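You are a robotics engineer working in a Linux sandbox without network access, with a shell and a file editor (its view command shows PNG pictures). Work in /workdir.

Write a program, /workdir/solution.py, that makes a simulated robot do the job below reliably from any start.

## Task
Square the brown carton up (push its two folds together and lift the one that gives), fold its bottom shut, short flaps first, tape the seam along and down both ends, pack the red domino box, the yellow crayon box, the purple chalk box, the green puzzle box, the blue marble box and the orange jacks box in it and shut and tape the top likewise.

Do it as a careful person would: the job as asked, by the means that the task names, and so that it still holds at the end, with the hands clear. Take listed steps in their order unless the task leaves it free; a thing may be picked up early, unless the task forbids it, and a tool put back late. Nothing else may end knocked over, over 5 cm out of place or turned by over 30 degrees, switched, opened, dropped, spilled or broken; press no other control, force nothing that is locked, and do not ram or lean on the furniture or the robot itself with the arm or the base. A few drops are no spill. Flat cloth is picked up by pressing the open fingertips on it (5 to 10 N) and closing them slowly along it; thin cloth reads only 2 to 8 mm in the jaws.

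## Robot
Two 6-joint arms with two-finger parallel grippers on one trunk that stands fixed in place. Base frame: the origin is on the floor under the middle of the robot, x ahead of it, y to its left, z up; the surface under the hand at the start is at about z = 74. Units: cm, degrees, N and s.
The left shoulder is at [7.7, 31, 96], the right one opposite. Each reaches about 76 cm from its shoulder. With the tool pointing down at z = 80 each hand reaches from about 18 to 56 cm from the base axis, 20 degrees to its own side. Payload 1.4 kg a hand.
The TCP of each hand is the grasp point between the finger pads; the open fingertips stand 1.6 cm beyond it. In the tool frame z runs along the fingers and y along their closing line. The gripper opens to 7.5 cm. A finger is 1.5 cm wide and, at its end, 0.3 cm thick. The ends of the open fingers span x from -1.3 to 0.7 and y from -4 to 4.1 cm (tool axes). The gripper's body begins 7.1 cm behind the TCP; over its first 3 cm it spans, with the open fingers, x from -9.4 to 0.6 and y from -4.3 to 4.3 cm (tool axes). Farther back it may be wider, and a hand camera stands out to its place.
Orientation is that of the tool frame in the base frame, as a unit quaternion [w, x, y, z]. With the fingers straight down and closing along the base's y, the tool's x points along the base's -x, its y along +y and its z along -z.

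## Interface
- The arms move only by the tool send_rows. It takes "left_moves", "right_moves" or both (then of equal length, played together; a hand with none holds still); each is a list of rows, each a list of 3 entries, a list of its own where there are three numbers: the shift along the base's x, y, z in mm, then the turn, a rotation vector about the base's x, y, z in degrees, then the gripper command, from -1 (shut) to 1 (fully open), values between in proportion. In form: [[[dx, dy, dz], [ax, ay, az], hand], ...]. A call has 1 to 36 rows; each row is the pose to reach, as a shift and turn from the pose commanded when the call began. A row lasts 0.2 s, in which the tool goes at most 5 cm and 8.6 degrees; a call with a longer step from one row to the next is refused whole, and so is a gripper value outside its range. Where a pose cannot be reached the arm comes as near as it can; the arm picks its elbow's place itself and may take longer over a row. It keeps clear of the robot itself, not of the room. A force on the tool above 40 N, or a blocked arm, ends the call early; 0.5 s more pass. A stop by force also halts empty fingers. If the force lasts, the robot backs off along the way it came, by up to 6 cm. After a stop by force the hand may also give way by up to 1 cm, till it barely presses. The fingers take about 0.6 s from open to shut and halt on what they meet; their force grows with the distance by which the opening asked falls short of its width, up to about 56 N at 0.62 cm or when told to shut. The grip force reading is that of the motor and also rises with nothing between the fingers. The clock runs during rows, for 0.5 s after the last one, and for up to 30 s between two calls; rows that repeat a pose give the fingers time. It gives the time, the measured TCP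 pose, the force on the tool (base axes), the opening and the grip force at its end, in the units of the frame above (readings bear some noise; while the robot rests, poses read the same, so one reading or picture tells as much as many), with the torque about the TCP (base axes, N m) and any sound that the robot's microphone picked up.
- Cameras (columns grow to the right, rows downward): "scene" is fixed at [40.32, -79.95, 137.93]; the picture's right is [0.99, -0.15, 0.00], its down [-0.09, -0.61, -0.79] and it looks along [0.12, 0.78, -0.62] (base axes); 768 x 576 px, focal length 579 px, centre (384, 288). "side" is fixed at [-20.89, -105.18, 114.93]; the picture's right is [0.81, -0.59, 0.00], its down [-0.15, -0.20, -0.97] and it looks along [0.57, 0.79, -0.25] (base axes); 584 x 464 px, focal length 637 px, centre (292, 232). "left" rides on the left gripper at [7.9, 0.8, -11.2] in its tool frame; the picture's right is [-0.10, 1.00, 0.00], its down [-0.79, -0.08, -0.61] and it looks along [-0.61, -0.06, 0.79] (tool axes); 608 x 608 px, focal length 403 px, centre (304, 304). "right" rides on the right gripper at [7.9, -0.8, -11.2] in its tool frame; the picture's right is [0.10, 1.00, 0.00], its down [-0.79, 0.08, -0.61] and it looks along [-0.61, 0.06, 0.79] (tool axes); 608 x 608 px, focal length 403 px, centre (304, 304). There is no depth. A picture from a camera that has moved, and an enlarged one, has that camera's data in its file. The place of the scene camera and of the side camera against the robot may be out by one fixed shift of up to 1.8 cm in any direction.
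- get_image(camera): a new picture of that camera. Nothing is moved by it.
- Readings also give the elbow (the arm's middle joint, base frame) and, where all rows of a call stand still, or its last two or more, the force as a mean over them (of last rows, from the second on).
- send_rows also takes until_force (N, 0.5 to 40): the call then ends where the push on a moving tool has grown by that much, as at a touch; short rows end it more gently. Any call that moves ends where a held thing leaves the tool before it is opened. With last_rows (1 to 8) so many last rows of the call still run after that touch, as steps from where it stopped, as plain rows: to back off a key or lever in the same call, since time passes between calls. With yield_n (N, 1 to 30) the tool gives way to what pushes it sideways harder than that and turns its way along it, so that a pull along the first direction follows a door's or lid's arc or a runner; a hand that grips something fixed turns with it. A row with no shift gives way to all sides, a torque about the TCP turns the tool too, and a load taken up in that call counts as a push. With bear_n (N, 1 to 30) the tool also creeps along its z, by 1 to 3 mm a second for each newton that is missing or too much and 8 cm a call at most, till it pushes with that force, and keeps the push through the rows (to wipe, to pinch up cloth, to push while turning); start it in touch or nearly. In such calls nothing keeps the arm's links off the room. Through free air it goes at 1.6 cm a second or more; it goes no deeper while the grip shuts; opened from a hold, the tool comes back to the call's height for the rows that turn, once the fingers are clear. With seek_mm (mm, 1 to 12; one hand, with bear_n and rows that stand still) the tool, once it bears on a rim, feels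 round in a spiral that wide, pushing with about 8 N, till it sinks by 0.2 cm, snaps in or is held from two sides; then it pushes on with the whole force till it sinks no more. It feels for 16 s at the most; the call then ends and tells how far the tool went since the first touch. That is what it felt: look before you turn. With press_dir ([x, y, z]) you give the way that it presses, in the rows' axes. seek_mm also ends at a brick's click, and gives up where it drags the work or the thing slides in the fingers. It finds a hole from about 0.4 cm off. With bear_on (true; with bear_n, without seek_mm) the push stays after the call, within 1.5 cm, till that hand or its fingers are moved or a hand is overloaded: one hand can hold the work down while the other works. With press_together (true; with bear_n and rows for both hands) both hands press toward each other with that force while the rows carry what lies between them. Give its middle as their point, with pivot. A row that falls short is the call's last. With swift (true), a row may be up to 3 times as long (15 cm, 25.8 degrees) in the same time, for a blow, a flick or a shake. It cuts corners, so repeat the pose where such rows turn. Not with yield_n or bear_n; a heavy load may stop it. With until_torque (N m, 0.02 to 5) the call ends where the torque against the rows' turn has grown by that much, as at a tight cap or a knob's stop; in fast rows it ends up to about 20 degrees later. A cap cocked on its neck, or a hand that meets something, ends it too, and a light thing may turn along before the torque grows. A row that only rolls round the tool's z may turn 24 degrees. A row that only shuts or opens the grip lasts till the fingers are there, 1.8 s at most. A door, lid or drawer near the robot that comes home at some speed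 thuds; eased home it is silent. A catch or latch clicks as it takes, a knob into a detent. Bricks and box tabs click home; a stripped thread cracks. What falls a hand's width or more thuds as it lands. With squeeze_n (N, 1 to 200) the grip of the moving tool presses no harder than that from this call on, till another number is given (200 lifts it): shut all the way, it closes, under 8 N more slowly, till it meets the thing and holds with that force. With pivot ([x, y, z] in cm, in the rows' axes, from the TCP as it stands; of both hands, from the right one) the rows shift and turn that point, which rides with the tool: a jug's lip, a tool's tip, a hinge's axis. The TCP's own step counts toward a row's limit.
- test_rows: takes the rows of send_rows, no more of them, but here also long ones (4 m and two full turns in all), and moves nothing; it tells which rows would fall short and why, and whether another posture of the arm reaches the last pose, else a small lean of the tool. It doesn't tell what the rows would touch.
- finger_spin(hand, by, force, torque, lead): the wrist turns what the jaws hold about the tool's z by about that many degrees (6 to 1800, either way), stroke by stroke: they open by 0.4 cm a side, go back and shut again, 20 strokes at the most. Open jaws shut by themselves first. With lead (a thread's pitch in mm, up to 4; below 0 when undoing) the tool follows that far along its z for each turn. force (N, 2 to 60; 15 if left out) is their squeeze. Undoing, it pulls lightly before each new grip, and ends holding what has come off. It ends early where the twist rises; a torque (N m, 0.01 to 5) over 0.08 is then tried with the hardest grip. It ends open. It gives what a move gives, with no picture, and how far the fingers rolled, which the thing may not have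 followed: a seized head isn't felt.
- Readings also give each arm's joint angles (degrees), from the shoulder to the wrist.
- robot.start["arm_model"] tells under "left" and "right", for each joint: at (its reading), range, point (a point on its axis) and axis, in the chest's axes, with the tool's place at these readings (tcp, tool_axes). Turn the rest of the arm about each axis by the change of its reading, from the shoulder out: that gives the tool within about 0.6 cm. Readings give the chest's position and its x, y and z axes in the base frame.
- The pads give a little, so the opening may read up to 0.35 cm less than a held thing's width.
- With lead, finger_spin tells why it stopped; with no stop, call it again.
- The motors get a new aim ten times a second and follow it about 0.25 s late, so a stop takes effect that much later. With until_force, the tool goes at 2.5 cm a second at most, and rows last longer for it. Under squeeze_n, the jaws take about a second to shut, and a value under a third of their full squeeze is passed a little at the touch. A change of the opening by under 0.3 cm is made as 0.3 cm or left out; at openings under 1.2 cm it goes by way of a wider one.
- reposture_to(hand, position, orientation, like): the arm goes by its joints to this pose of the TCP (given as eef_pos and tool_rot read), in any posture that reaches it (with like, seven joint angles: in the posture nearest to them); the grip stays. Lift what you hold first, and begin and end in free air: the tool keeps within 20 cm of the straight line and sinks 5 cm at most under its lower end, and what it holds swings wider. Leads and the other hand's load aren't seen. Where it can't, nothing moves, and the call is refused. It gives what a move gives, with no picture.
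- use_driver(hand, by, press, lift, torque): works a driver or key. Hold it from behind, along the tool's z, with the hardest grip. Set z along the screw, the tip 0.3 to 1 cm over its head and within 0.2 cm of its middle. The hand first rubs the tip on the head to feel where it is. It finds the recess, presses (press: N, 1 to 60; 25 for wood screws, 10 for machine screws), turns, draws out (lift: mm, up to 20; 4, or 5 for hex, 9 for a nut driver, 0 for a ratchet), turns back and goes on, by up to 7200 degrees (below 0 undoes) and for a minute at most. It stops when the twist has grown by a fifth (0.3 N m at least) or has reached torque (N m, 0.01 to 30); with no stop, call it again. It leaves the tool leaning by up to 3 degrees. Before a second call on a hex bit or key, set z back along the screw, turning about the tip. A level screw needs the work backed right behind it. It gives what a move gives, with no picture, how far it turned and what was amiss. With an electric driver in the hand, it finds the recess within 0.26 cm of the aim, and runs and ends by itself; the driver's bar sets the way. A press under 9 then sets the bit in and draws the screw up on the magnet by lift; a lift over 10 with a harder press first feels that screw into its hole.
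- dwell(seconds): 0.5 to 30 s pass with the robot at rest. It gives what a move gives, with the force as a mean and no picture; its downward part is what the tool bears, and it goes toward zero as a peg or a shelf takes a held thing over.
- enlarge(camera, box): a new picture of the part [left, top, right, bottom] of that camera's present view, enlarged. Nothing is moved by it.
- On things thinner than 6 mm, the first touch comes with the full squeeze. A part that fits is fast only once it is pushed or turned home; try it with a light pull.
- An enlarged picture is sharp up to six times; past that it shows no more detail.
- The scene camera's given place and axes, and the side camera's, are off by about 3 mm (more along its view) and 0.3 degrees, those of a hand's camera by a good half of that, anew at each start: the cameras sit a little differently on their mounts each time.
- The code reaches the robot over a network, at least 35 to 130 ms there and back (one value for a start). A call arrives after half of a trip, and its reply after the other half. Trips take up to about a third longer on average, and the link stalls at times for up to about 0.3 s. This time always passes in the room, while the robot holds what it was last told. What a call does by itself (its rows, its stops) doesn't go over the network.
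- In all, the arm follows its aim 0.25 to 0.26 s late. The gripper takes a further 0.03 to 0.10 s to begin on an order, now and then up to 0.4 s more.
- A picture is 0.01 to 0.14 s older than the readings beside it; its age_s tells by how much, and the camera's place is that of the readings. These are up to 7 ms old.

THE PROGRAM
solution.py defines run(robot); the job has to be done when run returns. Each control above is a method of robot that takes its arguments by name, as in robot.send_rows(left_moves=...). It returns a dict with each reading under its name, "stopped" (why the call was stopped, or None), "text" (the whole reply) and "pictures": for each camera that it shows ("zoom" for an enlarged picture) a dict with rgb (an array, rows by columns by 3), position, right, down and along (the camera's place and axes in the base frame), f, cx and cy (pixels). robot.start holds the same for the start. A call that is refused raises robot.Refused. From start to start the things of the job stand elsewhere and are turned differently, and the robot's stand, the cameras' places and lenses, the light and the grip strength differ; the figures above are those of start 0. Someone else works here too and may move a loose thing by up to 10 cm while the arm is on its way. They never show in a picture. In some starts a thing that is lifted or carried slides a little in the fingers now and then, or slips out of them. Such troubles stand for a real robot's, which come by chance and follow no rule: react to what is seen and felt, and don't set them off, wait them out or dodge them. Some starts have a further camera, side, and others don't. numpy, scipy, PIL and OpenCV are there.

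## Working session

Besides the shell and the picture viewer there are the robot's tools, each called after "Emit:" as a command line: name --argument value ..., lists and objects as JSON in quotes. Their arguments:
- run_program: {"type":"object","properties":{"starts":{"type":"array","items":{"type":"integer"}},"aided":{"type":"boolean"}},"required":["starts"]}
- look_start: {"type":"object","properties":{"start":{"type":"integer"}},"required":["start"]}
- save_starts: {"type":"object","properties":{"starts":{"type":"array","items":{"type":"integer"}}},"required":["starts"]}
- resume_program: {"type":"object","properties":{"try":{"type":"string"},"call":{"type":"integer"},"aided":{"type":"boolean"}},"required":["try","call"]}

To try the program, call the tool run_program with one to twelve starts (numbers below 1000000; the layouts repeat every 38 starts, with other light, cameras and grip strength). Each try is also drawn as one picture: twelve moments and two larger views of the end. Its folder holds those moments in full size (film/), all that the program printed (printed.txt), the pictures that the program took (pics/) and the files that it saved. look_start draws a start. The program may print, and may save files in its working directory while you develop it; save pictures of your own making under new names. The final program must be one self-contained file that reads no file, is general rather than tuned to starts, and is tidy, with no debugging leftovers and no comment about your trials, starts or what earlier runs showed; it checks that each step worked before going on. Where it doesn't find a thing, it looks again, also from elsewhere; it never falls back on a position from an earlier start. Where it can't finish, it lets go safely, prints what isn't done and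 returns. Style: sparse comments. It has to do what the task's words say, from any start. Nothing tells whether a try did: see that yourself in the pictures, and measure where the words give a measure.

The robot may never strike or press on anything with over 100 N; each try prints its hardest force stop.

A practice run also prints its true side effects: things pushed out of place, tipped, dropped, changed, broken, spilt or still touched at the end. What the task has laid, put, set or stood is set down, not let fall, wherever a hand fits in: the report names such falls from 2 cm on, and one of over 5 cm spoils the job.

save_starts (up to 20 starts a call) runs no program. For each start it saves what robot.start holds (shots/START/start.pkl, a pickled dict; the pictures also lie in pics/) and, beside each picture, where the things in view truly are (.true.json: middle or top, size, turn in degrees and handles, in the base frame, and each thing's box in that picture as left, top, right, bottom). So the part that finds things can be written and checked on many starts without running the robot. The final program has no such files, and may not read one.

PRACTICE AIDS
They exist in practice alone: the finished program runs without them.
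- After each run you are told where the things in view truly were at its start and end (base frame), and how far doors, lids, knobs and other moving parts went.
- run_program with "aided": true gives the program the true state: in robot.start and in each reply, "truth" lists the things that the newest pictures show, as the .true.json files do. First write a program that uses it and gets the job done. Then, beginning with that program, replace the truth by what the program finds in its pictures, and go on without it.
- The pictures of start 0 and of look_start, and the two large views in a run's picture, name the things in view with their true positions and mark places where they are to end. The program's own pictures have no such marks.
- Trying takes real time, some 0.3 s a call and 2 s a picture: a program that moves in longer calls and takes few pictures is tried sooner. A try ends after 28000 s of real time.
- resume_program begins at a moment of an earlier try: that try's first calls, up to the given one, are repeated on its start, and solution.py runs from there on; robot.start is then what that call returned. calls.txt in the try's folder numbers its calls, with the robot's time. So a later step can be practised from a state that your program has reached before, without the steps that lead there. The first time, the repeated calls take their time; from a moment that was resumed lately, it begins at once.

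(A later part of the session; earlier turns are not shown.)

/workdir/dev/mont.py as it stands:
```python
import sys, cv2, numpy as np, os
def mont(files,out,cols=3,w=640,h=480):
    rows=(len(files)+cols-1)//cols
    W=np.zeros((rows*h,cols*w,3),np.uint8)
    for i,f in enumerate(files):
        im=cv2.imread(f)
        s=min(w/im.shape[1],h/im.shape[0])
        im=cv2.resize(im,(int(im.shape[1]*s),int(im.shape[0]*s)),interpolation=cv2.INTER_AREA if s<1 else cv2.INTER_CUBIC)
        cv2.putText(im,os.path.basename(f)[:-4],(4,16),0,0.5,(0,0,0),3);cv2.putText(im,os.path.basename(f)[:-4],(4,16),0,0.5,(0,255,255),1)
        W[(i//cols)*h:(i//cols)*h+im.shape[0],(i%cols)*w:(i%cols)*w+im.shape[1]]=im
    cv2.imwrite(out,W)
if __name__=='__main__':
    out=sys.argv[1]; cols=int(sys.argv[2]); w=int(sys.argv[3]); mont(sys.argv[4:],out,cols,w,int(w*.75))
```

```bash
cd /workdir; cat exp/dev2.py; cat dev/dry.py; cat l.sh t.sh o.sh v.sh mk.sh; cat dev/ed.py
```

```text
# ---- development helpers
import json, pickle, time, os, traceback
np.set_printoptions(precision=2, suppress=True, linewidth=200)
_LOG = open('log.txt', 'a'); _TR = open('trace.txt', 'a'); _JL = open('joints.pk', 'ab'); DRY = False; _J = [None]; _N = [0]; _T = {}; _T0 = time.time()
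def log(*a):
    print(*a, file=_LOG, flush=True)
def origin(skip=()):
    fs = [f for f in traceback.extract_stack() if f.filename.endswith('solution.py') and not f.name.startswith(('_', '<', 'origin')) and f.name not in skip]
    return '>'.join(f'{f.name}:{f.lineno}' for f in fs[-2:])
class Counter:
    def __init__(self, robot, n=0):
        self._r, self.n, self.start, self.Refused = robot, n, robot.start, robot.Refused
    def __getattr__(self, name):
        f = getattr(self._r, name)
        def g(**k):
            self.n += 1; r = f(**k)
            if not DRY and name in ('send_rows', 'dwell') and _J[0]:
                b = _J[0].bot; old, b.last = b.last, r
                pickle.dump((self.n, name, k, {h: (a.nominal.ik(a.sent)[0], b.joints(h), a.way.copy(), a.trim.copy(), a.push.copy(), a.weight) for h, a in b.arm.items()}), _JL); _JL.flush(); b.last = old
            if r.get('truth') and r.get('pictures'): _T.update({t['name']: dict(t, n=self.n) for t in r['truth']})
            return r
        return g
class _P(pickle.Pickler):
    def persistent_id(self, o):
        if isinstance(o, type) and globals().get(o.__name__) is o and o.__module__ == Bot.__module__: return o.__name__
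        if isinstance(o, Counter): return 'robot'
class _U(pickle.Unpickler):
    def persistent_load(self, k): return self.robot if k == 'robot' else globals()[k]
def checkpoint(j, name):
    if DRY: log('#', name); return
    with open(name + '.ck', 'wb') as f: _P(f).dump((j.bot.robot.n, _N[0], j))
    log(f'CHECKPOINT {name} call {j.bot.robot.n} t {j.bot.last["clock"]} real {time.time()-_T0:.0f}')
def begin(robot, ck=None):
    rob = Counter(robot)
    if ck is None: _J[0] = Job(rob)
    else:
        u = _U(open('/workdir/runs/' + ck + '.ck', 'rb')); u.robot = rob; rob.n, _N[0], _J[0] = u.load()
        for a in _J[0].bot.arm.values(): a.__dict__.setdefault('lag', np.array([-STICTION, STICTION]))
    return _J[0]
def fresh(): return {k: t for k, t in _T.items() if t['n'] >= _J[0].bot.robot.n - 3}
def flaps(T): return {''.join(w[0] for w in k.split()[2:]): t['now'] for k, t in T.items() if k.startswith('brown carton') and 'now' in t}
def cshort(T=None):
    T = fresh() if T is None else T; f = flaps(T); c = T.get('brown carton'); w = f.get('lw', f.get('rw', 180 - f['bw'] if 'bw' in f else None))
    return (f"{c['centre']} yaw {c['yaw']} tilt {c['tilt']}" if c else '-') + f' wall {w} ' + ' '.join(f'{k}={v:.0f}' for k, v in sorted(f.items()) if k.endswith('f') and abs(v) > 2)
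def keep(v, tag):
    _N[0] += 1; name = f's{_N[0]:03d}_{tag}_{v.camera}'; cv2.imwrite(name + '.png', v.raw[..., ::-1]); j = _J[0]
    with open(name + '.pk', 'wb') as f: _P(f).dump(dict(T=v.T, f=v.f, c=v.centre, free=np.packbits(v.free > .5), gains=j.bot.gains.get(v.camera), things={k: t for k, t in j.things.items()}, truth=fresh(), camera=v.camera))
_view = Bot.view
def _viewed(self, camera, around=None, radius=0.0, picture=None):
    picture = picture or self.picture(camera, around, radius); v = _view(self, camera, picture=picture); v.raw = picture['rgb']
    if not DRY: keep(v, origin(('view', 'glance', 'sweep', 'snap')).split('>')[-1].split(':')[0])
    return v
Bot.view = _viewed
def snap(tag='', cam='side', around=None, r=24):
    j = _J[0]; b = j.bot
    if DRY: return
    if cam == 'side' and not hasattr(b, 'side'):
        try: b.side = b.robot.get_image(camera='side')['pictures']['side']
        except Exception: b.side = None
    if cam == 'side' and b.side is None: cam = 'scene'
    around = j.where('carton')[:3, 3] + 11 * Z if around is None else np.asarray(around, float)
    if cam == 'side':
        old, b.scene = b.scene, b.side; whole = View(b.side, camera_pose(b.side)); b.scene = old
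        H, W = whole.free.shape; s = whole.f * r / np.linalg.norm(around - whole.T[:3, 3]); uv = whole.project(around)
        p = b.robot.enlarge(camera='side', box=[int(c) for c in (max(0, uv[0] - s * 4 / 3), max(0, uv[1] - s), min(W, uv[0] + s * 4 / 3), min(H, uv[1] + s))])['pictures']['zoom']
    else: p = b.picture(cam, around, r)
    _N[0] += 1; cv2.imwrite(f's{_N[0]:03d}_{tag}_snap.png', p['rgb'][..., ::-1]); log('  TRUE', tag, cshort())
def brief(tag, hands=HANDS):
    b = _J[0].bot; log(f"  {tag} " + ' | '.join(f"{h[0]} {b.tip(h).round(1)} e{b.miss(h).round(1)} w{b.width(h)}" for h in hands))
def show(T): return f'({T[0,3]:.1f},{T[1,3]:.1f},{yaw_of(T):.0f})'
_send = Bot.send
def _sent(self, rows, opening=None, **o):
    why = _send(self, rows, opening, **o)
    if not DRY:
        print(self.robot.n, origin(('play', 'move', 'press')), *[f"{h[0]} {self.tip(h).round(1)} e{self.miss(h).round(1)} r{gap(self.read(h), self.goal(h))[1]:.0f} w{self.width(h)}" + (f" p{self.arm[h].push.round(0)}" if np.any(self.arm[h].push) else '') for h in HANDS if h in rows or np.any(self.arm[h].push)], *[l for l in self.last['text'].splitlines() if l.startswith('heard')], file=_TR, flush=True)
    if why: log('  !! STOP', origin(('play', 'move', 'press', 'settle', 'travel')), why[:130])
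    return why
Bot.send = _sent
_play = Bot.play
def _played(self, poses, push=None, **o):
    for h, path in poses.items():
        ms = [self.arm[h].ik(T) for T in path]; i = int(np.argmin([m[1] for m in ms]))
        if ms[i][1] < -1: log('  !! REACH', origin(('play', 'move', 'press', 'settle')), h, path[i][:3, 3], ms[i][0].round(0), round(ms[i][1], 1))
    return _play(self, poses, push, **o)
Bot.play = _played
_see = Lookout.see_carton
def _seen(self, shapes=None, guess=None, *a, **k):
    g = self.where('carton') if guess is None else guess; views = _see(self, shapes, guess, *a, **k); sh, T = self.things['carton']
    if not DRY:
        s = Sighting(views, sh, T, (.2,)); log(f'  see {origin(("see_carton",))} {show(g)}->{show(T)} r{sh.roll} w{sh.wall} n{s.count} sh{s.share:.2f} sc{s.score:.2f} v{len(views)} |', cshort())
    return views
Lookout.see_carton = _seen
_adjust = adjust
def adjust(bot, fits, T):
    U, m = _adjust(bot, fits, T); log('  cal', ''.join(v.camera[0] for v, _ in fits), m.round(0).astype(int), show(U), bot.arm['left'].offset.round(1), bot.arm['right'].offset.round(1)); return U, m
def true_of(name):
    return next((t for k, t in _T.items() if k.startswith(name if name != 'gun' else 'red tape gun') and (name == 'gun' or k.endswith('box'))), None)
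def report(j):
    out = []
    for k, (s, T) in j.things.items():
        t = true_of(k) if k in TOYS or k == 'gun' else None
        if t and k == 'gun': T = T @ pose((-4.0, -.8, 0))
        out.append(f'{k}{show(T)}' + (f'e{(T[:2,3]-t["centre"][:2]).round(1)}{wrap(yaw_of(T)-t["yaw"],180):.0f}' if t else ''))
    log('  ', ' '.join(out))
_Failure_init = Failure.__init__
def _failing(self, *a):
    _Failure_init(self, *a); log('  !! FAIL', origin(('expect', 'play', 'move', 'press', 'settle')), str(a[0])[:100] if a else '')
Failure.__init__ = _failing
def run(robot):
    try: main(robot)
    except Exception as e:
        log('ABORT', repr(e)[:200], [(f.name, f.lineno) for f in traceback.extract_tb(e.__traceback__)][1:])
        if not DRY and 'carton' in _J[0].things: snap('abort', r=30)
def watch(fn, every=1, split=0, r=24):
    """after each move made by the function fn: log the truth and keep a picture"""
    old = Bot.move; k = [0]
    def move(self, *a, **o):
        hands = [h for h in HANDS if h in o]; line = sys._getframe(1).f_lineno
        if sys._getframe(1).f_code.co_name != fn: return old(self, *a, **o)
        parts = [o]
        if split and all(isinstance(o[h], list) for h in hands): parts = [{**o, **{h: o[h][i] for h in hands}} for i in range(len(o[hands[0]]))]
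        elif split and not any(isinstance(o[h], list) for h in hands) and any(np.any(self.arm[h].push) for h in hands):
            n = max(1, int(max(gap(self.goal(h), o[h])[0] for h in hands) / split)); parts = [{**o, **{h: blend(self.goal(h), o[h], (i + 1) / n) for h in hands}} for i in range(n)]
        for p in parts:
            old(self, *a, **p)
            if not DRY and any(np.any(self.arm[h].push) for h in HANDS):
                k[0] += 1
                if k[0] % every == 0: snap(f'{fn}{line}', r=r); brief('    ')
    Bot.move = move
import sys
def watch2(fn, r=26, parts=3):
    """after each move made by fn (lists of waypoints in a few parts): log the truth and keep a picture"""
    old = Bot.move
    def move(self, *a, **o):
        if sys._getframe(1).f_code.co_name != fn or DRY: return old(self, *a, **o)
        hands = [h for h in HANDS if h in o]; n = max(len(o[h]) if isinstance(o[h], list) else 1 for h in hands)
        for ix in np.array_split(np.arange(n), min(parts, n)):
            old(self, *a, **{**o, **{h: [o[h][i] for i in ix] for h in hands if isinstance(o[h], list)}})
            snap(f'{fn}{sys._getframe(1).f_lineno}', r=r); brief('    ', hands)
    Bot.move = move

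_tape_seen = Gunner.tape_seen
def _tseen(self, B, view):
    r = [6, 22] if DRY else _tape_seen(self, B, view); log('  tape', np.round(r, 1), 'rips', self.bot.heard.count('rip'), 'snap' in self.bot.heard); return r
Gunner.tape_seen = _tseen
_held = Gunner.see_gun_held
def _hseen(self):
    if DRY: return
    a = self.bot.arm['right']; g = a.grip; _held(self); G = self.bot.read('right') @ inv(a.grip); t = true_of('gun')
    log('  held', difference(g, a.grip).round(1), 'mid', apply(G, (-4, -.8, 2.9)).round(1), 'tilt %.0f' % np.degrees(np.arccos(G[2, 2])), t and (t['centre'], t['tilt']))
Gunner.see_gun_held = _hseen
"""Dry run with a toy renderer. usage: dry.py start[,start...] [-v] [-f (skip calibration)]"""
import sys, os, pickle, runpy, numpy as np, glob, json, cv2, colorsys, time
from scipy.spatial.transform import Rotation as Ro
os.environ['OMP_NUM_THREADS']='1'; cv2.setNumThreads(1)
def one(s):
    os.makedirs(f'/tmp/dry/{s}',exist_ok=True); os.chdir(f'/tmp/dry/{s}'); open('log.txt','w').close()
    G={'__name__':'solution'}; exec(compile(open('/workdir/solution.py').read(),'/workdir/solution.py','exec'),G); g=type('g',(),G); G['DRY']=True
    pose,placed,apply,inv=G['pose'],G['placed'],G['apply'],G['inv']; log=G['log']
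    W=pickle.load(open('/workdir/dev/worlds.pkl','rb'))[s]
    world={k:({'carton':G['FLAT'],'gun':G['GUN'],'sign':G['SIGN']}.get(k) or G['toy'](k,G['TOYS'][k]),T) for k,T in W.items() if k!='table'}
    table=G['Shape']([G['block']((0,70),(-62,62),(-2,0),'table')],50),W['table']
    def rgb(c):
        if c in ('black','white'): return np.full(3,.1 if c=='black' else .8)
        h,_,lo,hi=G['COLOURS'][c]; return np.array(colorsys.hsv_to_rgb(h%360/360,(lo+min(hi,.95))/2,.65))
    def render(p,T,f,c):
        H,Wd=p['rgb'].shape[:2]; im=np.full((H,Wd,3),(110,100,92),'u1'); faces=[]; j=G['_J'][0]
        things={**(j.things if hasattr(j,'gun_home') else world),**SHOWN,**{n:(sh,j.bot.goal(h)@inv(j.bot.arm[h].grip)) for h,(n,sh) in j.held.items()}}
        for name,(sh,U) in [('table',table),*things.items()]:
            for part in sh.parts:
                P=apply(inv(T)@U,part.corners); n=len(P)//2
                for k,idx in enumerate([[i,(i+1)%n,n+(i+1)%n,n+i] for i in range(n)]+[list(range(n)),list(range(n,2*n))]):
                    nw=U[:3,:3]@part.normals[k]; Q=P[idx]
                    if (T[:3,:3].T@nw)@Q[0]<0:
                        C=[]
                        for a,b in zip(Q,np.roll(Q,-1,0)):
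                            if a[2]>1: C.append(a)
                            if (a[2]>1)!=(b[2]>1): C.append(a+(b-a)*(1-a[2])/(b[2]-a[2]))
                        if len(C)>2: C=np.array(C); faces.append((1e5 if name=='table' else np.linalg.norm(Q.mean(0))-3*apply(U,part.corners[idx])[:,2].mean()*(sh is G['FLAT'] or name=='gun'),c+f*C[:,:2]/C[:,2:]-.5,rgb(part.colour)*(.8+.2*nw[2]+.13*nw[0]+.06*nw[1])))
        for _,uv,col in sorted(faces,key=lambda t:-t[0]): cv2.fillConvexPoly(im,(uv*16).round().astype('i4'),(col*255).tolist(),cv2.LINE_AA,4)
        return dict(rgb=im,position=T[:3,3],right=T[:3,0],down=T[:3,1],along=T[:3,2],f=f,cx=c[0],cy=c[1])
    SHOWN={}
    class Mock:
        class Refused(Exception): pass
        def __init__(self): self.start=pickle.load(open(f'/workdir/shots/{s}/start.pkl','rb')); self.pics=self.start['pictures']; self.rows=self.calls=self.shots=0; self.M={}
        def rep(self):
            b=G['_J'][0].bot; r=dict(b.last,stopped=None,text=''); r.pop('pictures',None); self.calls+=1
            for h in G['HANDS']:
                a=b.arm[h]; T=a.nominal.fk(a.ik(a.goal)[0]); x,y,z,w=Ro.from_matrix(T[:3,:3]).as_quat(); r[h+'_eef_pos']=list(T[:3,3]); r[h+'_tool_rot']=[w,x,y,z]; r[h+'_gripper_width']=max(a.opening,getattr(G['_J'][0],'_w',{}).get(h,0))
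            return r
        def send_rows(self,**k):
            for key in ('left_moves','right_moves'):
                if key in k:
                    R=k[key]; assert 1<=len(R)<=36; P=np.array([[0,0,0]]+[r[0] for r in R]); assert np.linalg.norm(np.diff(P,axis=0),axis=1).max()<=50
            self.rows+=len(R); return self.rep()
        def dwell(self,**k): return self.rep()
        def get_image(self,camera):
            p=self.pics[camera]; T=G['camera_pose'](p); self.shots+=1
            if camera in G['HANDS']:
                b=G['_J'][0].bot; old,b.last=b.last,self.start; M=inv(b.reported(camera))@T; b.last=old; T=b.reported(camera)@M
            return {'pictures':{camera:render(p,T,p['f'],np.array([p['cx'],p['cy']]))}}
        def enlarge(self,camera,box):
            p=self.pics[camera]; H,Wd=p['rgb'].shape[:2]; assert 0<=box[0]<box[2]<=Wd and 0<=box[1]<box[3]<=H,box; k=Wd/(box[2]-box[0]); self.shots+=1
            return {'pictures':{'zoom':render(p,G['camera_pose'](p),p['f']*k,(np.array([p['cx'],p['cy']])-box[:2])*k)}}
    see=G['Lookout'].see_carton
    def seeing(self,shapes=None,guess=None,*a,**k):
        SHOWN['carton']=((shapes or [self.things['carton'][0]])[0],self.where('carton') if guess is None else guess); r=see(self,shapes,guess,*a,**k); self.things['carton']=SHOWN.pop('carton'); return r
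    G['Lookout'].see_carton=seeing
    def sleeve(self,*a): return self.things['carton'][0].wall
    G['Job'].see_sleeve=sleeve
    take=G['Handler'].take
    def taking(self,hand,name,plan,squeeze,width,weight):
        self._w={hand:width}; take(self,hand,name,plan,squeeze,width,weight); log('  took',hand,name,G['show'](self.bot.goal(hand)@inv(self.bot.arm[hand].grip)))
    G['Handler'].take=taking
    rel=G['Handler'].release
    def releasing(self,hand,T,*a): rel(self,hand,T,*a); self._w={}; log('  put',G['show'](T))
    G['Handler'].release=releasing
    hard=G['expect']
    def soft(c,msg):
        if not c and any(w in msg for w in ('reach','room','way','place','get a')): hard(c,msg)
    G['expect']=soft
    if '-f' in sys.argv:
        def cal(self):
            self.things.update(carton=world['carton'],sign=world['sign']); self.bot.stand_back(G['BENCH']); self.table_views=[self.glance('left',np.array([40.,5,74]),45)]
        G['Lookout'].calibrate=cal
        class S:
            def __init__(self,views,shape,T,*a,**k): self.shape,self.T,self.sure,self.merit,self.share,self.count,self.score,self.doubt=shape,T,True,1,1,99,1,0
        loc=G['locate']; G['locate']=lambda views,shape,T,*a,**k: S(views,shape,T) if hasattr(G['_J'][0],'gun_home') else loc(views,shape,T,*a,**k)
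    cmd=G['Arm'].command; LEAD={}
    def command(self,T,push):
        U=cmd(self,T,push)
        if np.any(push): k=G['origin'](('play','move','press','settle','command')); LEAD[k]=max(LEAD.get(k,0),G['gap'](T,U)[0])
        return U
    G['Arm'].command=command
    play=G['Bot'].play; EASE={}; eased=G['Linkage'].eased; last=[0]
    def easing(self,T,*a,**k):
        U=eased(self,T,*a,**k)
        if sys._getframe(2).f_code.co_name=='move' or sys._getframe(1).f_code.co_name=='move': last[0]=max(last[0],G['gap'](T,U)[1])
        return U
    G['Linkage'].eased=easing
    def playing(self,poses,push=None,**o):
        k=G['origin'](('play','move','press','settle','travel','playing')).split('>')[-1]
        if last[0]>4: EASE[k]=max(EASE.get(k,0),round(last[0]))
        last[0]=0; play(self,poses,push,**o)
        for h in poses:
            a=self.arm[h]; r=self.room(h,a.ik(a.goal)[0],but=('table','carton',*getattr(G['_J'][0],'_but',()))+(() if k.split(':')[0] not in ('take','put','release','draw_near','set_in') else tuple(self.obstacles)))
            if r<0: log('  !! ROOM',k,h,round(r,1))
    G['Bot'].play=playing
    m=Mock(); t0=time.time(); G['run'](m); L=open('log.txt').readlines(); seen=set(); out=''
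    for l in L:
        if ('-v' in sys.argv or '!!' in l or 'ABORT' in l) and l[:34] not in seen: out+=l[:250]; seen.add(l[:34])
    return f'{s}: {time.time()-t0:.0f}s calls {m.calls} rows {m.rows} pics {m.shots} '+(str({k:round(v,1) for k,v in LEAD.items() if v>9}) if '-l' in sys.argv else '')+(str({k:v for k,v in EASE.items() if v>12}) if '-e' in sys.argv else '')+'\n'+out
if __name__=='__main__':
    from multiprocessing import Pool
    S=range(38) if sys.argv[1]=='all' else [int(a) for a in sys.argv[1].split(',')]
    for o in Pool(2,maxtasksperchild=1).imap(one,S):
        if sys.argv[1]!='all' or o.count('\n')>1 or '{\'' in o: print(o,end='',flush=True)
#!/bin/bash
cd /workdir; d=$(ls -d runs/* | tail -1); for f in ${d%%_*}_*/log.txt; do echo $f; grep -v "${1:-^$}" $f | cut -c1-230; done
#!/bin/bash
# usage: t.sh from to : trace lines of the last run
cd /workdir; d=${RUN:-$(ls -d runs/* | tail -1)}; awk -v a=$1 -v b=$2 '$1>=a && $1<=b' $d/trace.txt | sed 's/  */ /g; s/\[ /[/g; s/ \]/]/g' | cut -c1-220
#!/bin/bash
# usage: o.sh cols width n1 n2 ... (picture numbers of the last run; RUN=dir to choose)
cd /workdir; d=${RUN:-$(ls -d runs/* | tail -1)}; c=$1; w=$2; shift 2; fs=""; for n in "$@"; do fs="$fs $(ls $d/s$(printf %03d $n)_*.png)"; done; python3 dev/ov.py $c $w $fs
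#!/bin/bash
# usage: v.sh cols width [glob] [rundir]
cd /workdir; rm -f pics/a.png; d=${4:-$(ls -d runs/* | tail -1)}; python3 dev/mont.py pics/a.png $1 $2 $(ls $d/s${3:-*}.png) 2>/dev/null
#!/bin/bash
# usage: mk.sh exp/file.py  -> solution.py = src2/*.py + dev2 + file
cd /workdir; cat src2/*.py exp/dev2.py "$@" > solution.py; python3 -m py_compile solution.py && echo built
def sub(f,a,b,n=1):
    f=f if '/' in f else next(x for x in __import__('glob').glob('/workdir/src2/'+f+'_*.py'))
    s=open(f).read(); assert a in s,(f,a); open(f,'w').write(s.replace(a,b) if n==0 else s.replace(a,b,n))
def between(f,a,b,new):
    f=f if '/' in f else next(x for x in __import__('glob').glob('/workdir/src2/'+f+'_*.py'))
    s=open(f).read(); i=s.index(a); k=s.index(b,i+1) if b else len(s); open(f,'w').write(s[:i]+new+s[k:])
```

```bash
cd /workdir; cat src2/b_see.py
```

```text
# ---------------------------------------------------------------- models and pictures

# hue and its half range in degrees, least and most saturation
COLOURS = {"card": (37, 10, 0.25, 0.57), "table": (201, 14, 0.12, 0.38), "red": (1, 11, 0.38, 1.1),
           "yellow": (51, 9, 0.54, 1.1), "purple": (264, 24, 0.3, 1.1), "green": (133, 28, 0.3, 1.1),
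           "blue": (217, 12, 0.45, 1.1), "orange": (24, 8, 0.47, 1.1), "tape": (33, 8, 0.52, 1.1),
           "white": (0, 999, -1, 0.13)}
SHADED_CARD = (53, 16, 0.14, 0.4, 0.48)
CELLS = np.stack(np.meshgrid(np.arange(10, 95, 0.5), np.arange(-95, 75, 0.5), [TABLE], indexing="ij"), -1)[:, :, 0]


class Prism:
    """An upright convex prism in the frame T."""

    def __init__(self, outline, low, high, colour, T=np.eye(4)):
        flat, n = np.asarray(outline, float), len(outline)
        side = np.roll(flat, -1, 0) - flat
        normals = np.vstack([np.column_stack([side[:, 1], -side[:, 0], np.zeros(n)]), -Z, Z])
        self.normals = normals / np.linalg.norm(normals, axis=1, keepdims=True) @ T[:3, :3].T
        self.corners = apply(T, np.vstack([np.column_stack([flat, np.full(n, z)]) for z in (low, high)]))
        self.limits = (self.corners @ self.normals.T).max(0)
        self.colour = colour
        self.edges = [e for i in range(n) for e in
                      ((i, (i + 1) % n, i, n), (n + i, n + (i + 1) % n, i, n + 1), (i, n + i, i, (i - 1) % n))]

    def outside(self, pts):
        return (pts @ self.normals.T - self.limits).max(-1)

    def hides(self, pts, eye):
        room, rate = self.limits - 0.02 - pts @ self.normals.T, (eye - pts) @ self.normals.T
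        t = room / np.where(np.abs(rate) < 1e-9, 1e-9, rate)
        return np.where(rate < 0, t, 0).max(1, initial=0) < np.where(rate >= 0, t, 1).min(1, initial=1)


def block(xs, ys, zs, colour, T=np.eye(4)):
    (a, b), (c, d) = sorted(xs), sorted(ys)
    return Prism([(a, c), (b, c), (b, d), (a, d)], *sorted(zs), colour, T)


def disc(centre, radius, zs, colour):
    return Prism([(centre[0] + radius * cosd(a), centre[1] + radius * sind(a)) for a in range(0, 360, 15)],
                 *zs, colour)


class Shape:
    """A thing made of prisms, with points strewn along its edges."""

    def __init__(self, parts, spacing):
        self.parts, rows, colours = parts, [], []
        for part in parts:
            for i, j, f, g in part.edges:
                a, b = part.corners[i], part.corners[j]
                n = int(np.linalg.norm(b - a) / spacing + 0.5)
                rows += [(a + (b - a) * (k + 0.5) / n, unit(b - a), part.normals[f], part.normals[g])
                         for k in range(n)]
                colours += [part.colour] * n
        rows = np.array(rows)
        p, n1, n2 = rows[:, 0], rows[:, 2], rows[:, 3]
        buried = [np.min([part.outside(p + 0.07 * d) for part in parts], 0) < 0 for d in (n1 - n2, n2 - n1)]
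        keep = ~(buried[0] | buried[1])
        self.rows, self.colours = rows[keep], np.array(colours)[keep]
        self.corners = np.vstack([part.corners for part in parts])

    def hides(self, pts, eye):
        return np.any([part.hides(pts, eye) for part in self.parts], 0)

    def seen_from(self, eye):
        """The edge points in sight, the way across each edge, whether it is on the outline, and its colour."""
        p, along, n1, n2 = self.rows.transpose(1, 0, 2)
        a, b = ((eye - p) * n1).sum(1) > 0, ((eye - p) * n2).sum(1) > 0
        across = np.cross(along, eye - p)
        across /= np.linalg.norm(across, axis=1, keepdims=True) + 1e-9
        across *= np.sign((across * (n1 + n2)).sum(1))[:, None]
        keep = np.where((n1 * n2).sum(1) > 0.9, a ^ b, a | b)
        keep[keep] = ~self.hides(p[keep], eye)
        p, along, across = p[keep], along[keep], across[keep]
        return p, along, across, ~self.hides(p + 0.12 * across, eye), self.colours[keep]

    def clearance(self, pts):
        return np.min([part.outside(pts) for part in self.parts], 0)


class View:
    """A picture, the pose of its camera, and which of its pixels show nothing of the robot."""

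    def __init__(self, picture, T):
        self.T, self.f, self.centre = T, picture["f"], vec(picture["cx"], picture["cy"])
        self.rgb = cv2.GaussianBlur(np.asarray(picture["rgb"], np.float32) / 255, (0, 0), 0.7)
        self.free = np.ones(self.rgb.shape[:2], np.float32)

    def cast(self):
        """The gains that give the table its own colour."""
        pixels = self.project(CELLS[30:120:3, 70:250:3])
        rgb = self.sample(self.rgb, pixels)[self.sample(self.free, pixels) > 0.99] + 0.01
        tint = np.log(rgb / rgb[:, 1:2])[(rgb[:, 2] > rgb[:, 0]) & (rgb[:, 1] > np.maximum(rgb[:, 0], 0.25))]
        if len(tint) < 100:
            return None
        middle = np.median(tint, 0)
        for radius in (0.15, 0.08, 0.05):
            off = np.linalg.norm(tint - middle, axis=1)
            middle = tint[off <= max(radius, np.percentile(off, 20))].mean(0)
        return np.exp(vec(-0.2, 0, 0.08) - middle)

    def develop(self, gains):
        self.rgb = np.clip(self.rgb * np.asarray(gains, np.float32), 0, 1)
        self.lab, self.hsv = (cv2.cvtColor(self.rgb, code) for code in (cv2.COLOR_RGB2Lab, cv2.COLOR_RGB2HSV))
        self.maps = {}

    def project(self, pts, T=None):
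        d = apply(inv(self.T if T is None else T), pts)
        return self.centre + self.f * d[..., :2] / np.maximum(d[..., 2:], 0.5)

    def on_level(self, pixels, z):
        d = (np.asarray(pixels, float) - self.centre) / self.f
        d = np.concatenate([d, np.ones(d.shape[:-1] + (1,))], -1) @ self.T[:3, :3].T
        return self.T[:3, 3] + d * (z - self.T[2, 3]) / np.minimum(d[..., 2:], -1e-3)

    def cover(self, pts, radius):
        """Marks what a convex body hides: the hull of balls about these points."""
        pts = pts[apply(inv(self.T), pts)[:, 2] > 1.0]
        if len(pts):
            ring = radius * np.array([(cosd(a), sind(a), 0) for a in range(0, 360, 45)]) @ self.T[:3, :3].T
            pixels = self.project(pts[:, None] + ring).reshape(-1, 2)
            cv2.fillConvexPoly(self.free, cv2.convexHull(np.clip(pixels, -2e4, 2e4).astype(np.int32)), 0)

    def likeness(self, colour):
        if colour not in self.maps:
            h, s, v = cv2.split(self.hsv)

            def within(hue, spread, low, high, brightest=2.0):
                return np.minimum.reduce([(spread - np.abs(wrap(h - hue))) / 5, (s - low) / 0.08, (high - s) / 0.08,
                                          (v - 0.08) / 0.06, (brightest - v) / 0.08])

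            like = (0.22 - v) / 0.08 if colour == "black" else within(*COLOURS[colour])
            if colour == "card":
                like = np.maximum(like, within(*SHADED_CARD))
            self.maps[colour] = np.clip(like + 0.5, 0, 1).astype(np.float32)
        return self.maps[colour]

    def sample(self, image, pixels):
        uv = np.clip(pixels - 0.5, -9, 9999).astype(np.float32).reshape(-1, pixels.shape[-2], 2)
        out = np.concatenate([cv2.remap(image, part, None, cv2.INTER_LINEAR)
                              for part in np.array_split(uv, len(uv) // 30000 + 1)])
        return out.reshape(pixels.shape[:-1] + image.shape[2:])

    def agreement(self, shape, T, shifts, blur):
        """For each shift of the shape: how well its edges, taken that coarsely, match, and what share shows."""
        p, _, across, outline, colours = shape.seen_from(apply(inv(T), self.T[:3, 3]))
        inner, outer = (self.project(apply(T, p + s * blur * across) + shifts[:, None]) for s in (-1, 1))
        free = self.sample(self.free, inner) * self.sample(self.free, outer)
        step = ((self.sample(self.lab, inner) - self.sample(self.lab, outer)) ** 2).sum(-1)
        score = 0.6 * (step / (step + 50) - 0.5)
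        for colour in set(colours[outline]):
            k, like = outline & (colours == colour), self.likeness(colour)
            within = self.sample(like, inner[:, k])
            score[:, k] += within * (1 - self.sample(like, outer[:, k])) + 0.5 * within - 0.6
        return (score * free).sum(1) / len(p), free.mean(1)

    def edges(self, shape, T, reach):
        """Pairs the shape's edge points with the picture's edges, up to reach (cm) away from them."""
        p, along, across, outline, colours = shape.seen_from(apply(inv(T), self.T[:3, 3]))
        at = self.project(apply(T, p))
        way = self.project(apply(T, p + 0.1 * along)) - at
        way /= np.linalg.norm(way, axis=1, keepdims=True) + 1e-9
        normal = way[:, ::-1] * (1, -1)
        normal *= np.sign(((self.project(apply(T, p + 0.1 * across)) - at) * normal).sum(1))[:, None]
        span = np.maximum(2.0, reach * self.f / np.linalg.norm(apply(T, p) - self.T[:3, 3], axis=1))[:, None]
        half = int(min(span.max(), 40)) + 2
        t = np.arange(-half, half + 1.0)
        line = at[:, None] + t[:, None] * normal[:, None]
        profile = sum(self.sample(self.lab, line + k * way[:, None]) for k in (-2, 0, 2)) / 3
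        slope = np.linalg.norm(np.gradient(profile, axis=1), axis=2)
        peak = (slope > np.roll(slope, 1, 1)) & (slope >= np.roll(slope, -1, 1)) & (np.abs(t) <= span)
        merit = np.where(peak, slope / (slope + 3) * np.exp(-1.5 * (t / span) ** 2), 0)
        for colour in set(colours[outline]):
            k = outline & (colours == colour)
            own = self.sample(self.likeness(colour), line[k]) * profile[k, :, 0]
            merit[k] *= np.where(np.roll(own, 2, 1) > np.roll(own, -2, 1) + 1, 1, 0.25)
        i, k = np.arange(len(p)), np.clip(merit.argmax(1), 1, 2 * half - 1)
        a, b, c = slope[i, k - 1], slope[i, k], slope[i, k + 1]
        found = at + (t[k] + np.clip((a - c) / (2 * (a - 2 * b + c) - 1e-9), -0.5, 0.5))[:, None] * normal
        clear = (self.sample(self.free, at) > 0.99) & (self.sample(self.free, found) > 0.99)
        good = clear & (merit[i, k] > 0) & (b > 1.0)
        return p[good], found[good], normal[good], int(clear.sum())


def robust_fit(residuals, x, scale, prior=None):
    """Gauss-Newton steps that give little heed to far outliers."""
    for _ in range(4):
        r = residuals(x)
        J = np.column_stack([(residuals(x + d) - r) / 1e-3 for d in 1e-3 * np.eye(len(x))])
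        w = 1 / (1 + (r / scale) ** 2) ** 2
        H, g = J.T @ (J * w[:, None]) + 1e-3 * np.eye(len(x)), J.T @ (w * r)
        if prior is not None:
            H, g = H + np.diag(prior ** -2.0), g + x * prior ** -2.0
        x = x - np.linalg.solve(H, g)
    return x, H


def slid(T, x):
    """The pose after a slide over the table: along x, along y, and a turn about its own origin."""
    return pose(T[:3, 3] + (x[0], x[1], 0), rot(Z, x[2]) @ T[:3, :3])


class Sighting:
    """A pose of a shape, with the number of its edge points in sight, the share that fits and its doubt in cm."""

    def __init__(self, views, shape, T, reaches=(0.8, 0.5, 0.3, 0.2), move=slid, doubt=(3.0, 3.0, 30.0)):
        x = np.zeros(len(doubt))
        for reach in reaches:
            pairs = [(v, *v.edges(shape, move(T, x), reach)) for v in views]
            scales = [np.linalg.norm(v.T[:3, 3] - T[:3, 3]) / v.f for v in views]

            def misses(x):
                U = move(T, x)
                return np.concatenate([((v.project(apply(U, p)) - at) * n).sum(1) * scale
                                       for (v, p, at, n, _), scale in zip(pairs, scales)])

            x, H = robust_fit(misses, x, reach / 2, np.array(doubt) * 8)
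        self.shape, self.T, self.count = shape, move(T, x), sum(pair[4] for pair in pairs)
        self.share = (np.abs(misses(x)) < 0.2).sum() / max(self.count, 1)
        self.doubt = 0.4 * np.sqrt(np.diag(np.linalg.inv(H))[:2].sum())
        scores = np.array([v.agreement(shape, self.T, np.zeros((1, 3)), 0.35) for v in views])[..., 0]
        self.score = scores[:, 0].sum() / max(scores[:, 1].sum(), 0.3)
        self.merit = self.score + self.share
        self.fair = self.count >= 40 and self.share > 0.45 and self.score > 0.2 and self.doubt < 0.3
        self.sure = self.fair and self.share > 0.55 and self.score > 0.25


def locate(views, shape, guess, reach, turn):
    """Looks for the shape on the table, up to reach (cm) and turn (degrees) from the guess."""
    radius = np.linalg.norm(shape.corners[:, :2], axis=1).max()
    step, poses = float(np.clip(reach / 3, 0.5, min(2.0, radius / 4))), [guess]
    while True:
        pace = np.degrees(1.3 * step / radius)
        grid = step * np.arange(-int(reach / step + 0.5), int(reach / step + 0.5) + 1)
        shifts = np.array([(x, y, 0) for x in grid for y in grid])
        ranked = []
        for T in poses:
            for yaw in pace * np.arange(-int(turn / pace + 0.5), int(turn / pace + 0.5) + 1):
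                U = slid(T, (0, 0, yaw))
                score = sum(v.agreement(shape, U, shifts, 0.8 * step)[0] for v in views)
                ranked.append((score.max(), shifted(U, shifts[score.argmax()])))
        ranked.sort(key=lambda r: -r[0])
        poses = []
        for score, T in ranked:
            apart = all(gap(T, U)[0] > 1.5 * step or gap(T, U)[1] > 2.5 * pace for U in poses)
            if apart and len(poses) < 3 and score >= ranked[0][0] - 0.3 * abs(ranked[0][0]):
                poses.append(T)
        if step <= 0.7:
            return max((Sighting(views, shape, T) for T in poses), key=lambda s: s.merit)
        step, reach, turn = step / 2, step, pace


def from_above(view, colour, height=0.0):
    """For each cell of a level over the table: whether the view shows it, and how much it is of the colour."""
    pixels = view.project(CELLS + height * Z)
    free = view.sample(view.free, pixels)
    return free, free * view.sample(view.likeness(colour), pixels)


def spots(view, colour, height, size, count):
    """Where patches of a colour, about that many cm across, lie at a height over the table."""
    heat = ndimage.gaussian_filter(from_above(view, colour, height)[1], 0.7 * size)
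    peaks = np.argwhere((heat == ndimage.maximum_filter(heat, int(2 * size))) & (heat > 0.15))
    return [CELLS[i, j] for i, j in sorted(peaks, key=lambda p: -heat[p[0], p[1]])[:count]]


class Tabletop:
    """The outline of the table, from the views that show its colour."""

    def __init__(self, views):
        seen, blue = np.sum([from_above(v, "table") for v in views], 0)
        solid = ndimage.binary_opening((blue > 0.7 * seen) & (seen > 0.9), iterations=3)
        labels, count = ndimage.label(solid)
        sizes = np.bincount(labels.ravel())
        keep = solid & (sizes[labels] > 0.15 * sizes[1:].max(initial=0))
        if not keep.any():
            raise Failure("the table is not to be seen")
        self.outline = Prism(cv2.convexHull(CELLS[keep][:, :2].astype(np.float32))[:, 0], -1e3, 1e3, "table")
        self.bare = blue > 0.5 * seen

    def inset(self, pts):
        """How far inside the table's edge the outermost of the points lies."""
        return -self.outline.outside(np.asarray(pts, float)).max()
```

```bash
cd /workdir; ./l.sh | tail -20; ./t.sh 517 560
```

```text
runs/072_start0/log.txt
  see run:2098>main:2145 (43.0,-13.3,-88)->(42.6,-12.7,-88) r-90 w90 n835 sh0.56 sc0.27 v3 | [34.9, -12.8, 86.1] yaw -88.0 tilt 90 wall 87.4 bbf=90 fbf=90 ftf=4 lbf=90 rbf=90
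  see slide:1463>clamp:1442 (43.0,-13.0,-44)->(43.8,-11.8,-45) r-90 w90 n844 sh0.70 sc0.39 v3 | [38.3, -17.5, 86.1] yaw -44.0 tilt 90 wall 87.4 bbf=90 fbf=90 ftf=4 lbf=90 rbf=90
  see slide:1463>clamp:1442 (43.0,-13.0,46)->(42.9,-12.9,44) r-90 w90 n882 sh0.62 sc0.38 v3 | [48.1, -19.1, 86.1] yaw 45.0 tilt 90 wall 87.4 bbf=90 fbf=90 lbf=90 rbf=90
  see slide:1463>clamp:1442 (43.0,-13.0,90)->(44.5,-12.9,92) r-90 w90 n863 sh0.57 sc0.36 v3 | [52.2, -13.4, 86.1] yaw 92.0 tilt 90 wall 87.4 bbf=90 fbf=90 lbf=90 rbf=90
CHECKPOINT turned call 436 t 668.5 real 213
  held [ 0.2  0.   0.3  0.   0.5 -1.9] mid [ 46.2 -39.1  99.2] tilt 91 ([46.0, -39.1, 98.7], 91)
  held [ 0.   0.  -0.   0.4  0.2 -0.2] mid [ 45.6 -41.4 109.3] tilt 91 ([45.4, -41.2, 108.9], 91)
  see tape_half:1961>let_up:1973 (44.5,-12.9,-88)->(44.7,-12.3,-88) r-90 w90 n852 sh0.62 sc0.28 v3 | [52.4, -13.1, 86.1] yaw 92.0 tilt 90 wall 87.4 bbf=90 fbf=90 lbf=90 rbf=90
  see main:2147>tape_half:1964 (44.7,-12.3,-88)->(44.7,-12.8,-88) r-90 w90 n1001 sh0.53 sc0.26 v4 | [52.4, -13.1, 86.1] yaw 92.0 tilt 90 wall 87.4 bbf=90 fbf=90 lbf=90 rbf=90
  tape [ 5.8 21.3] rips 9 True
CHECKPOINT taped call 516 t 780.9 real 362
  see turn_over:1986>tumble:1784 (45.0,-17.0,-90)->(42.1,-17.4,-80) r-180 w90 n300 sh0.82 sc0.80 v1 | [42.2, -18.1, 74.2] yaw 100.0 tilt 0 wall 87.4 bbf=90 ftf=4 lbf=90
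  !! STOP set_on_end:1807>approach:1345 row 26 (row 26: the arm would meet the robot's body; short by 0.6 cm and 0.0 degrees)
  !! FAIL approach:1345>travel:805 row 26 (row 26: the arm would meet the robot's body; short by 0.6 cm and 0.0 degrees)
ABORT Failure("row 26 (row 26: the arm would meet the robot's body; short by 0.6 cm and 0.0 degrees)") [('main', 2147), ('<lambda>', 2142), ('turn_over', 1987), ('set_on_end', 1807), ('approach', 1345), ('travel', 805), ('_played'
  TRUE abort [42.2, -18.1, 74.2] yaw 100.0 tilt 0 wall 87.4 bbf=90 fbf=90 ftf=4 rbf=90
517 tumble:1772>jaws:751 l [33.8 -0.7 105.6] e[0.2 0. 0.2] r1 w5.61 r [37.6 -23.3 99.9] e[0.2 0.3 -0.9] r1 w0.0
518 approach:1345>travel:805 l [42.3 2.8 89.1] e[-0.3 -0.1 -0.2] r1 w5.61
519 approach:1345>travel:805 r [43.4 -28.3 89.1] e[-0. -0.1 -0.8] r1 w0.0
525 turn_over:1986>tumble:1774 l [42.8 0.2 87.4] e[0.1 0. 0.1] r0 w5.61 r [43.7 -25.2 87.7] e[0.4 0.2 -0.1] r2 w0.0
526 tumble:1775>settle:744 r [43.7 -25.6 87.7] e[0.4 -0.1 -0.1] r1 w0.0
527 tumble:1775>settle:744 r [43.5 -25.3 87.7] e[0.2 0.1 -0.1] r0 w0.0
528 tumble:1775>settle:744 r [43.4 -25.5 87.7] e[0. -0.1 -0.2] r1 w0.0
529 turn_over:1986>tumble:1776 l [42.5 -1.2 87.8] e[-0.2 -0.1 0.5] r2 w5.59 p[0. -5. 0.] r [43. -23.9 87.8] e[-0.3 0.4 -0.1] r2 w0.0 p[-0. 5. -0.]
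530 turn_over:1986>tumble:1779 l [42.1 -1.2 91.4] e[-0.6 0.1 -1.] r2 w5.61 p[0. -5. 0.] r [43.3 -23.8 91.4] e[0. 0.2 -1.5] r2 w0.0 p[-0. 5. -0.]
531 turn_over:1986>tumble:1780 l [45.7 -5.8 92.5] e[-0.4 -0.3 0.4] r2 w5.61 p[0. -6. 0.] r [47.4 -28.2 92.1] e[-0.1 -0. -0.9] r1 w0.0 p[-0. 6. -0.]
532 turn_over:1986>tumble:1781 l [45.5 -5.7 84.1] e[-0.6 -0.3 1.] r2 w5.61 p[0. -6. 0.] r [47.1 -28.2 83.9] e[-0.4 -0. -0.] r1 w0.0 p[-0. 6. -0.]
533 turn_over:1986>tumble:1782 l [45.7 -4. 83.3] e[-0.4 -0.2 0.2] r1 w5.61 r [47.2 -29.9 83.7] e[-0.3 0. -0.2] r1 w0.0
534 turn_over:1986>tumble:1783 l [46.1 -0.7 85.] e[-0. 0. -0.4] r1 w5.61 r [47.2 -33.1 85.1] e[-0.3 -0.1 -1.1] r2 w0.0
535 stand_back:832>travel:805 l [30.8 15.8 100.3] e[0.1 -0.1 -0.1] r0 w5.61
536 stand_back:832>travel:805 r [24.5 -29.5 100.5] e[0.5 0. -0.1] r1 w0.0
538 set_on_end:1806>jaws:751 l [31. 15.7 100.4] e[0.3 -0.1 0.] r1 w4.47
539 approach:1345>travel:805 l [27.3 -15.2 90.6] e[0. 0. 0.] r0 w4.44
```

```bash
cd /workdir; ./v.sh 3 520 '0[0-9][0-9]_abort*' ; ls runs/072_start0/*.png | tail -12; ls runs/072_start0 | grep -v '^s[0-9]'
```

```text
runs/072_start0/s094_see_carton_scene.png
runs/072_start0/s095_see_carton_left.png
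runs/072_start0/s096_see_carton_right.png
runs/072_start0/s097_tape_half_right.png
runs/072_start0/s098_see_carton_scene.png
runs/072_start0/s099_see_carton_left.png
runs/072_start0/s100_see_carton_right.png
runs/072_start0/s101_approach_scene.png
runs/072_start0/s102_approach_left.png
runs/072_start0/s103_approach_right.png
runs/072_start0/s104_see_carton_scene.png
runs/072_start0/s105_abort_snap.png
calls.txt
film
film.png
joints.pk
log.txt
pics
printed.txt
solution.py
taped.ck
trace.txt
turned.ckls: cannot access 'runs/072_start0/s0[0-9][0-9]_abort*.png': No such file or directory
```

```bash
cd /workdir; python3 dev/mont.py pics/a.png 2 700 runs/072_start0/s104*.png runs/072_start0/s105*.png
```

```text
(no output)
```

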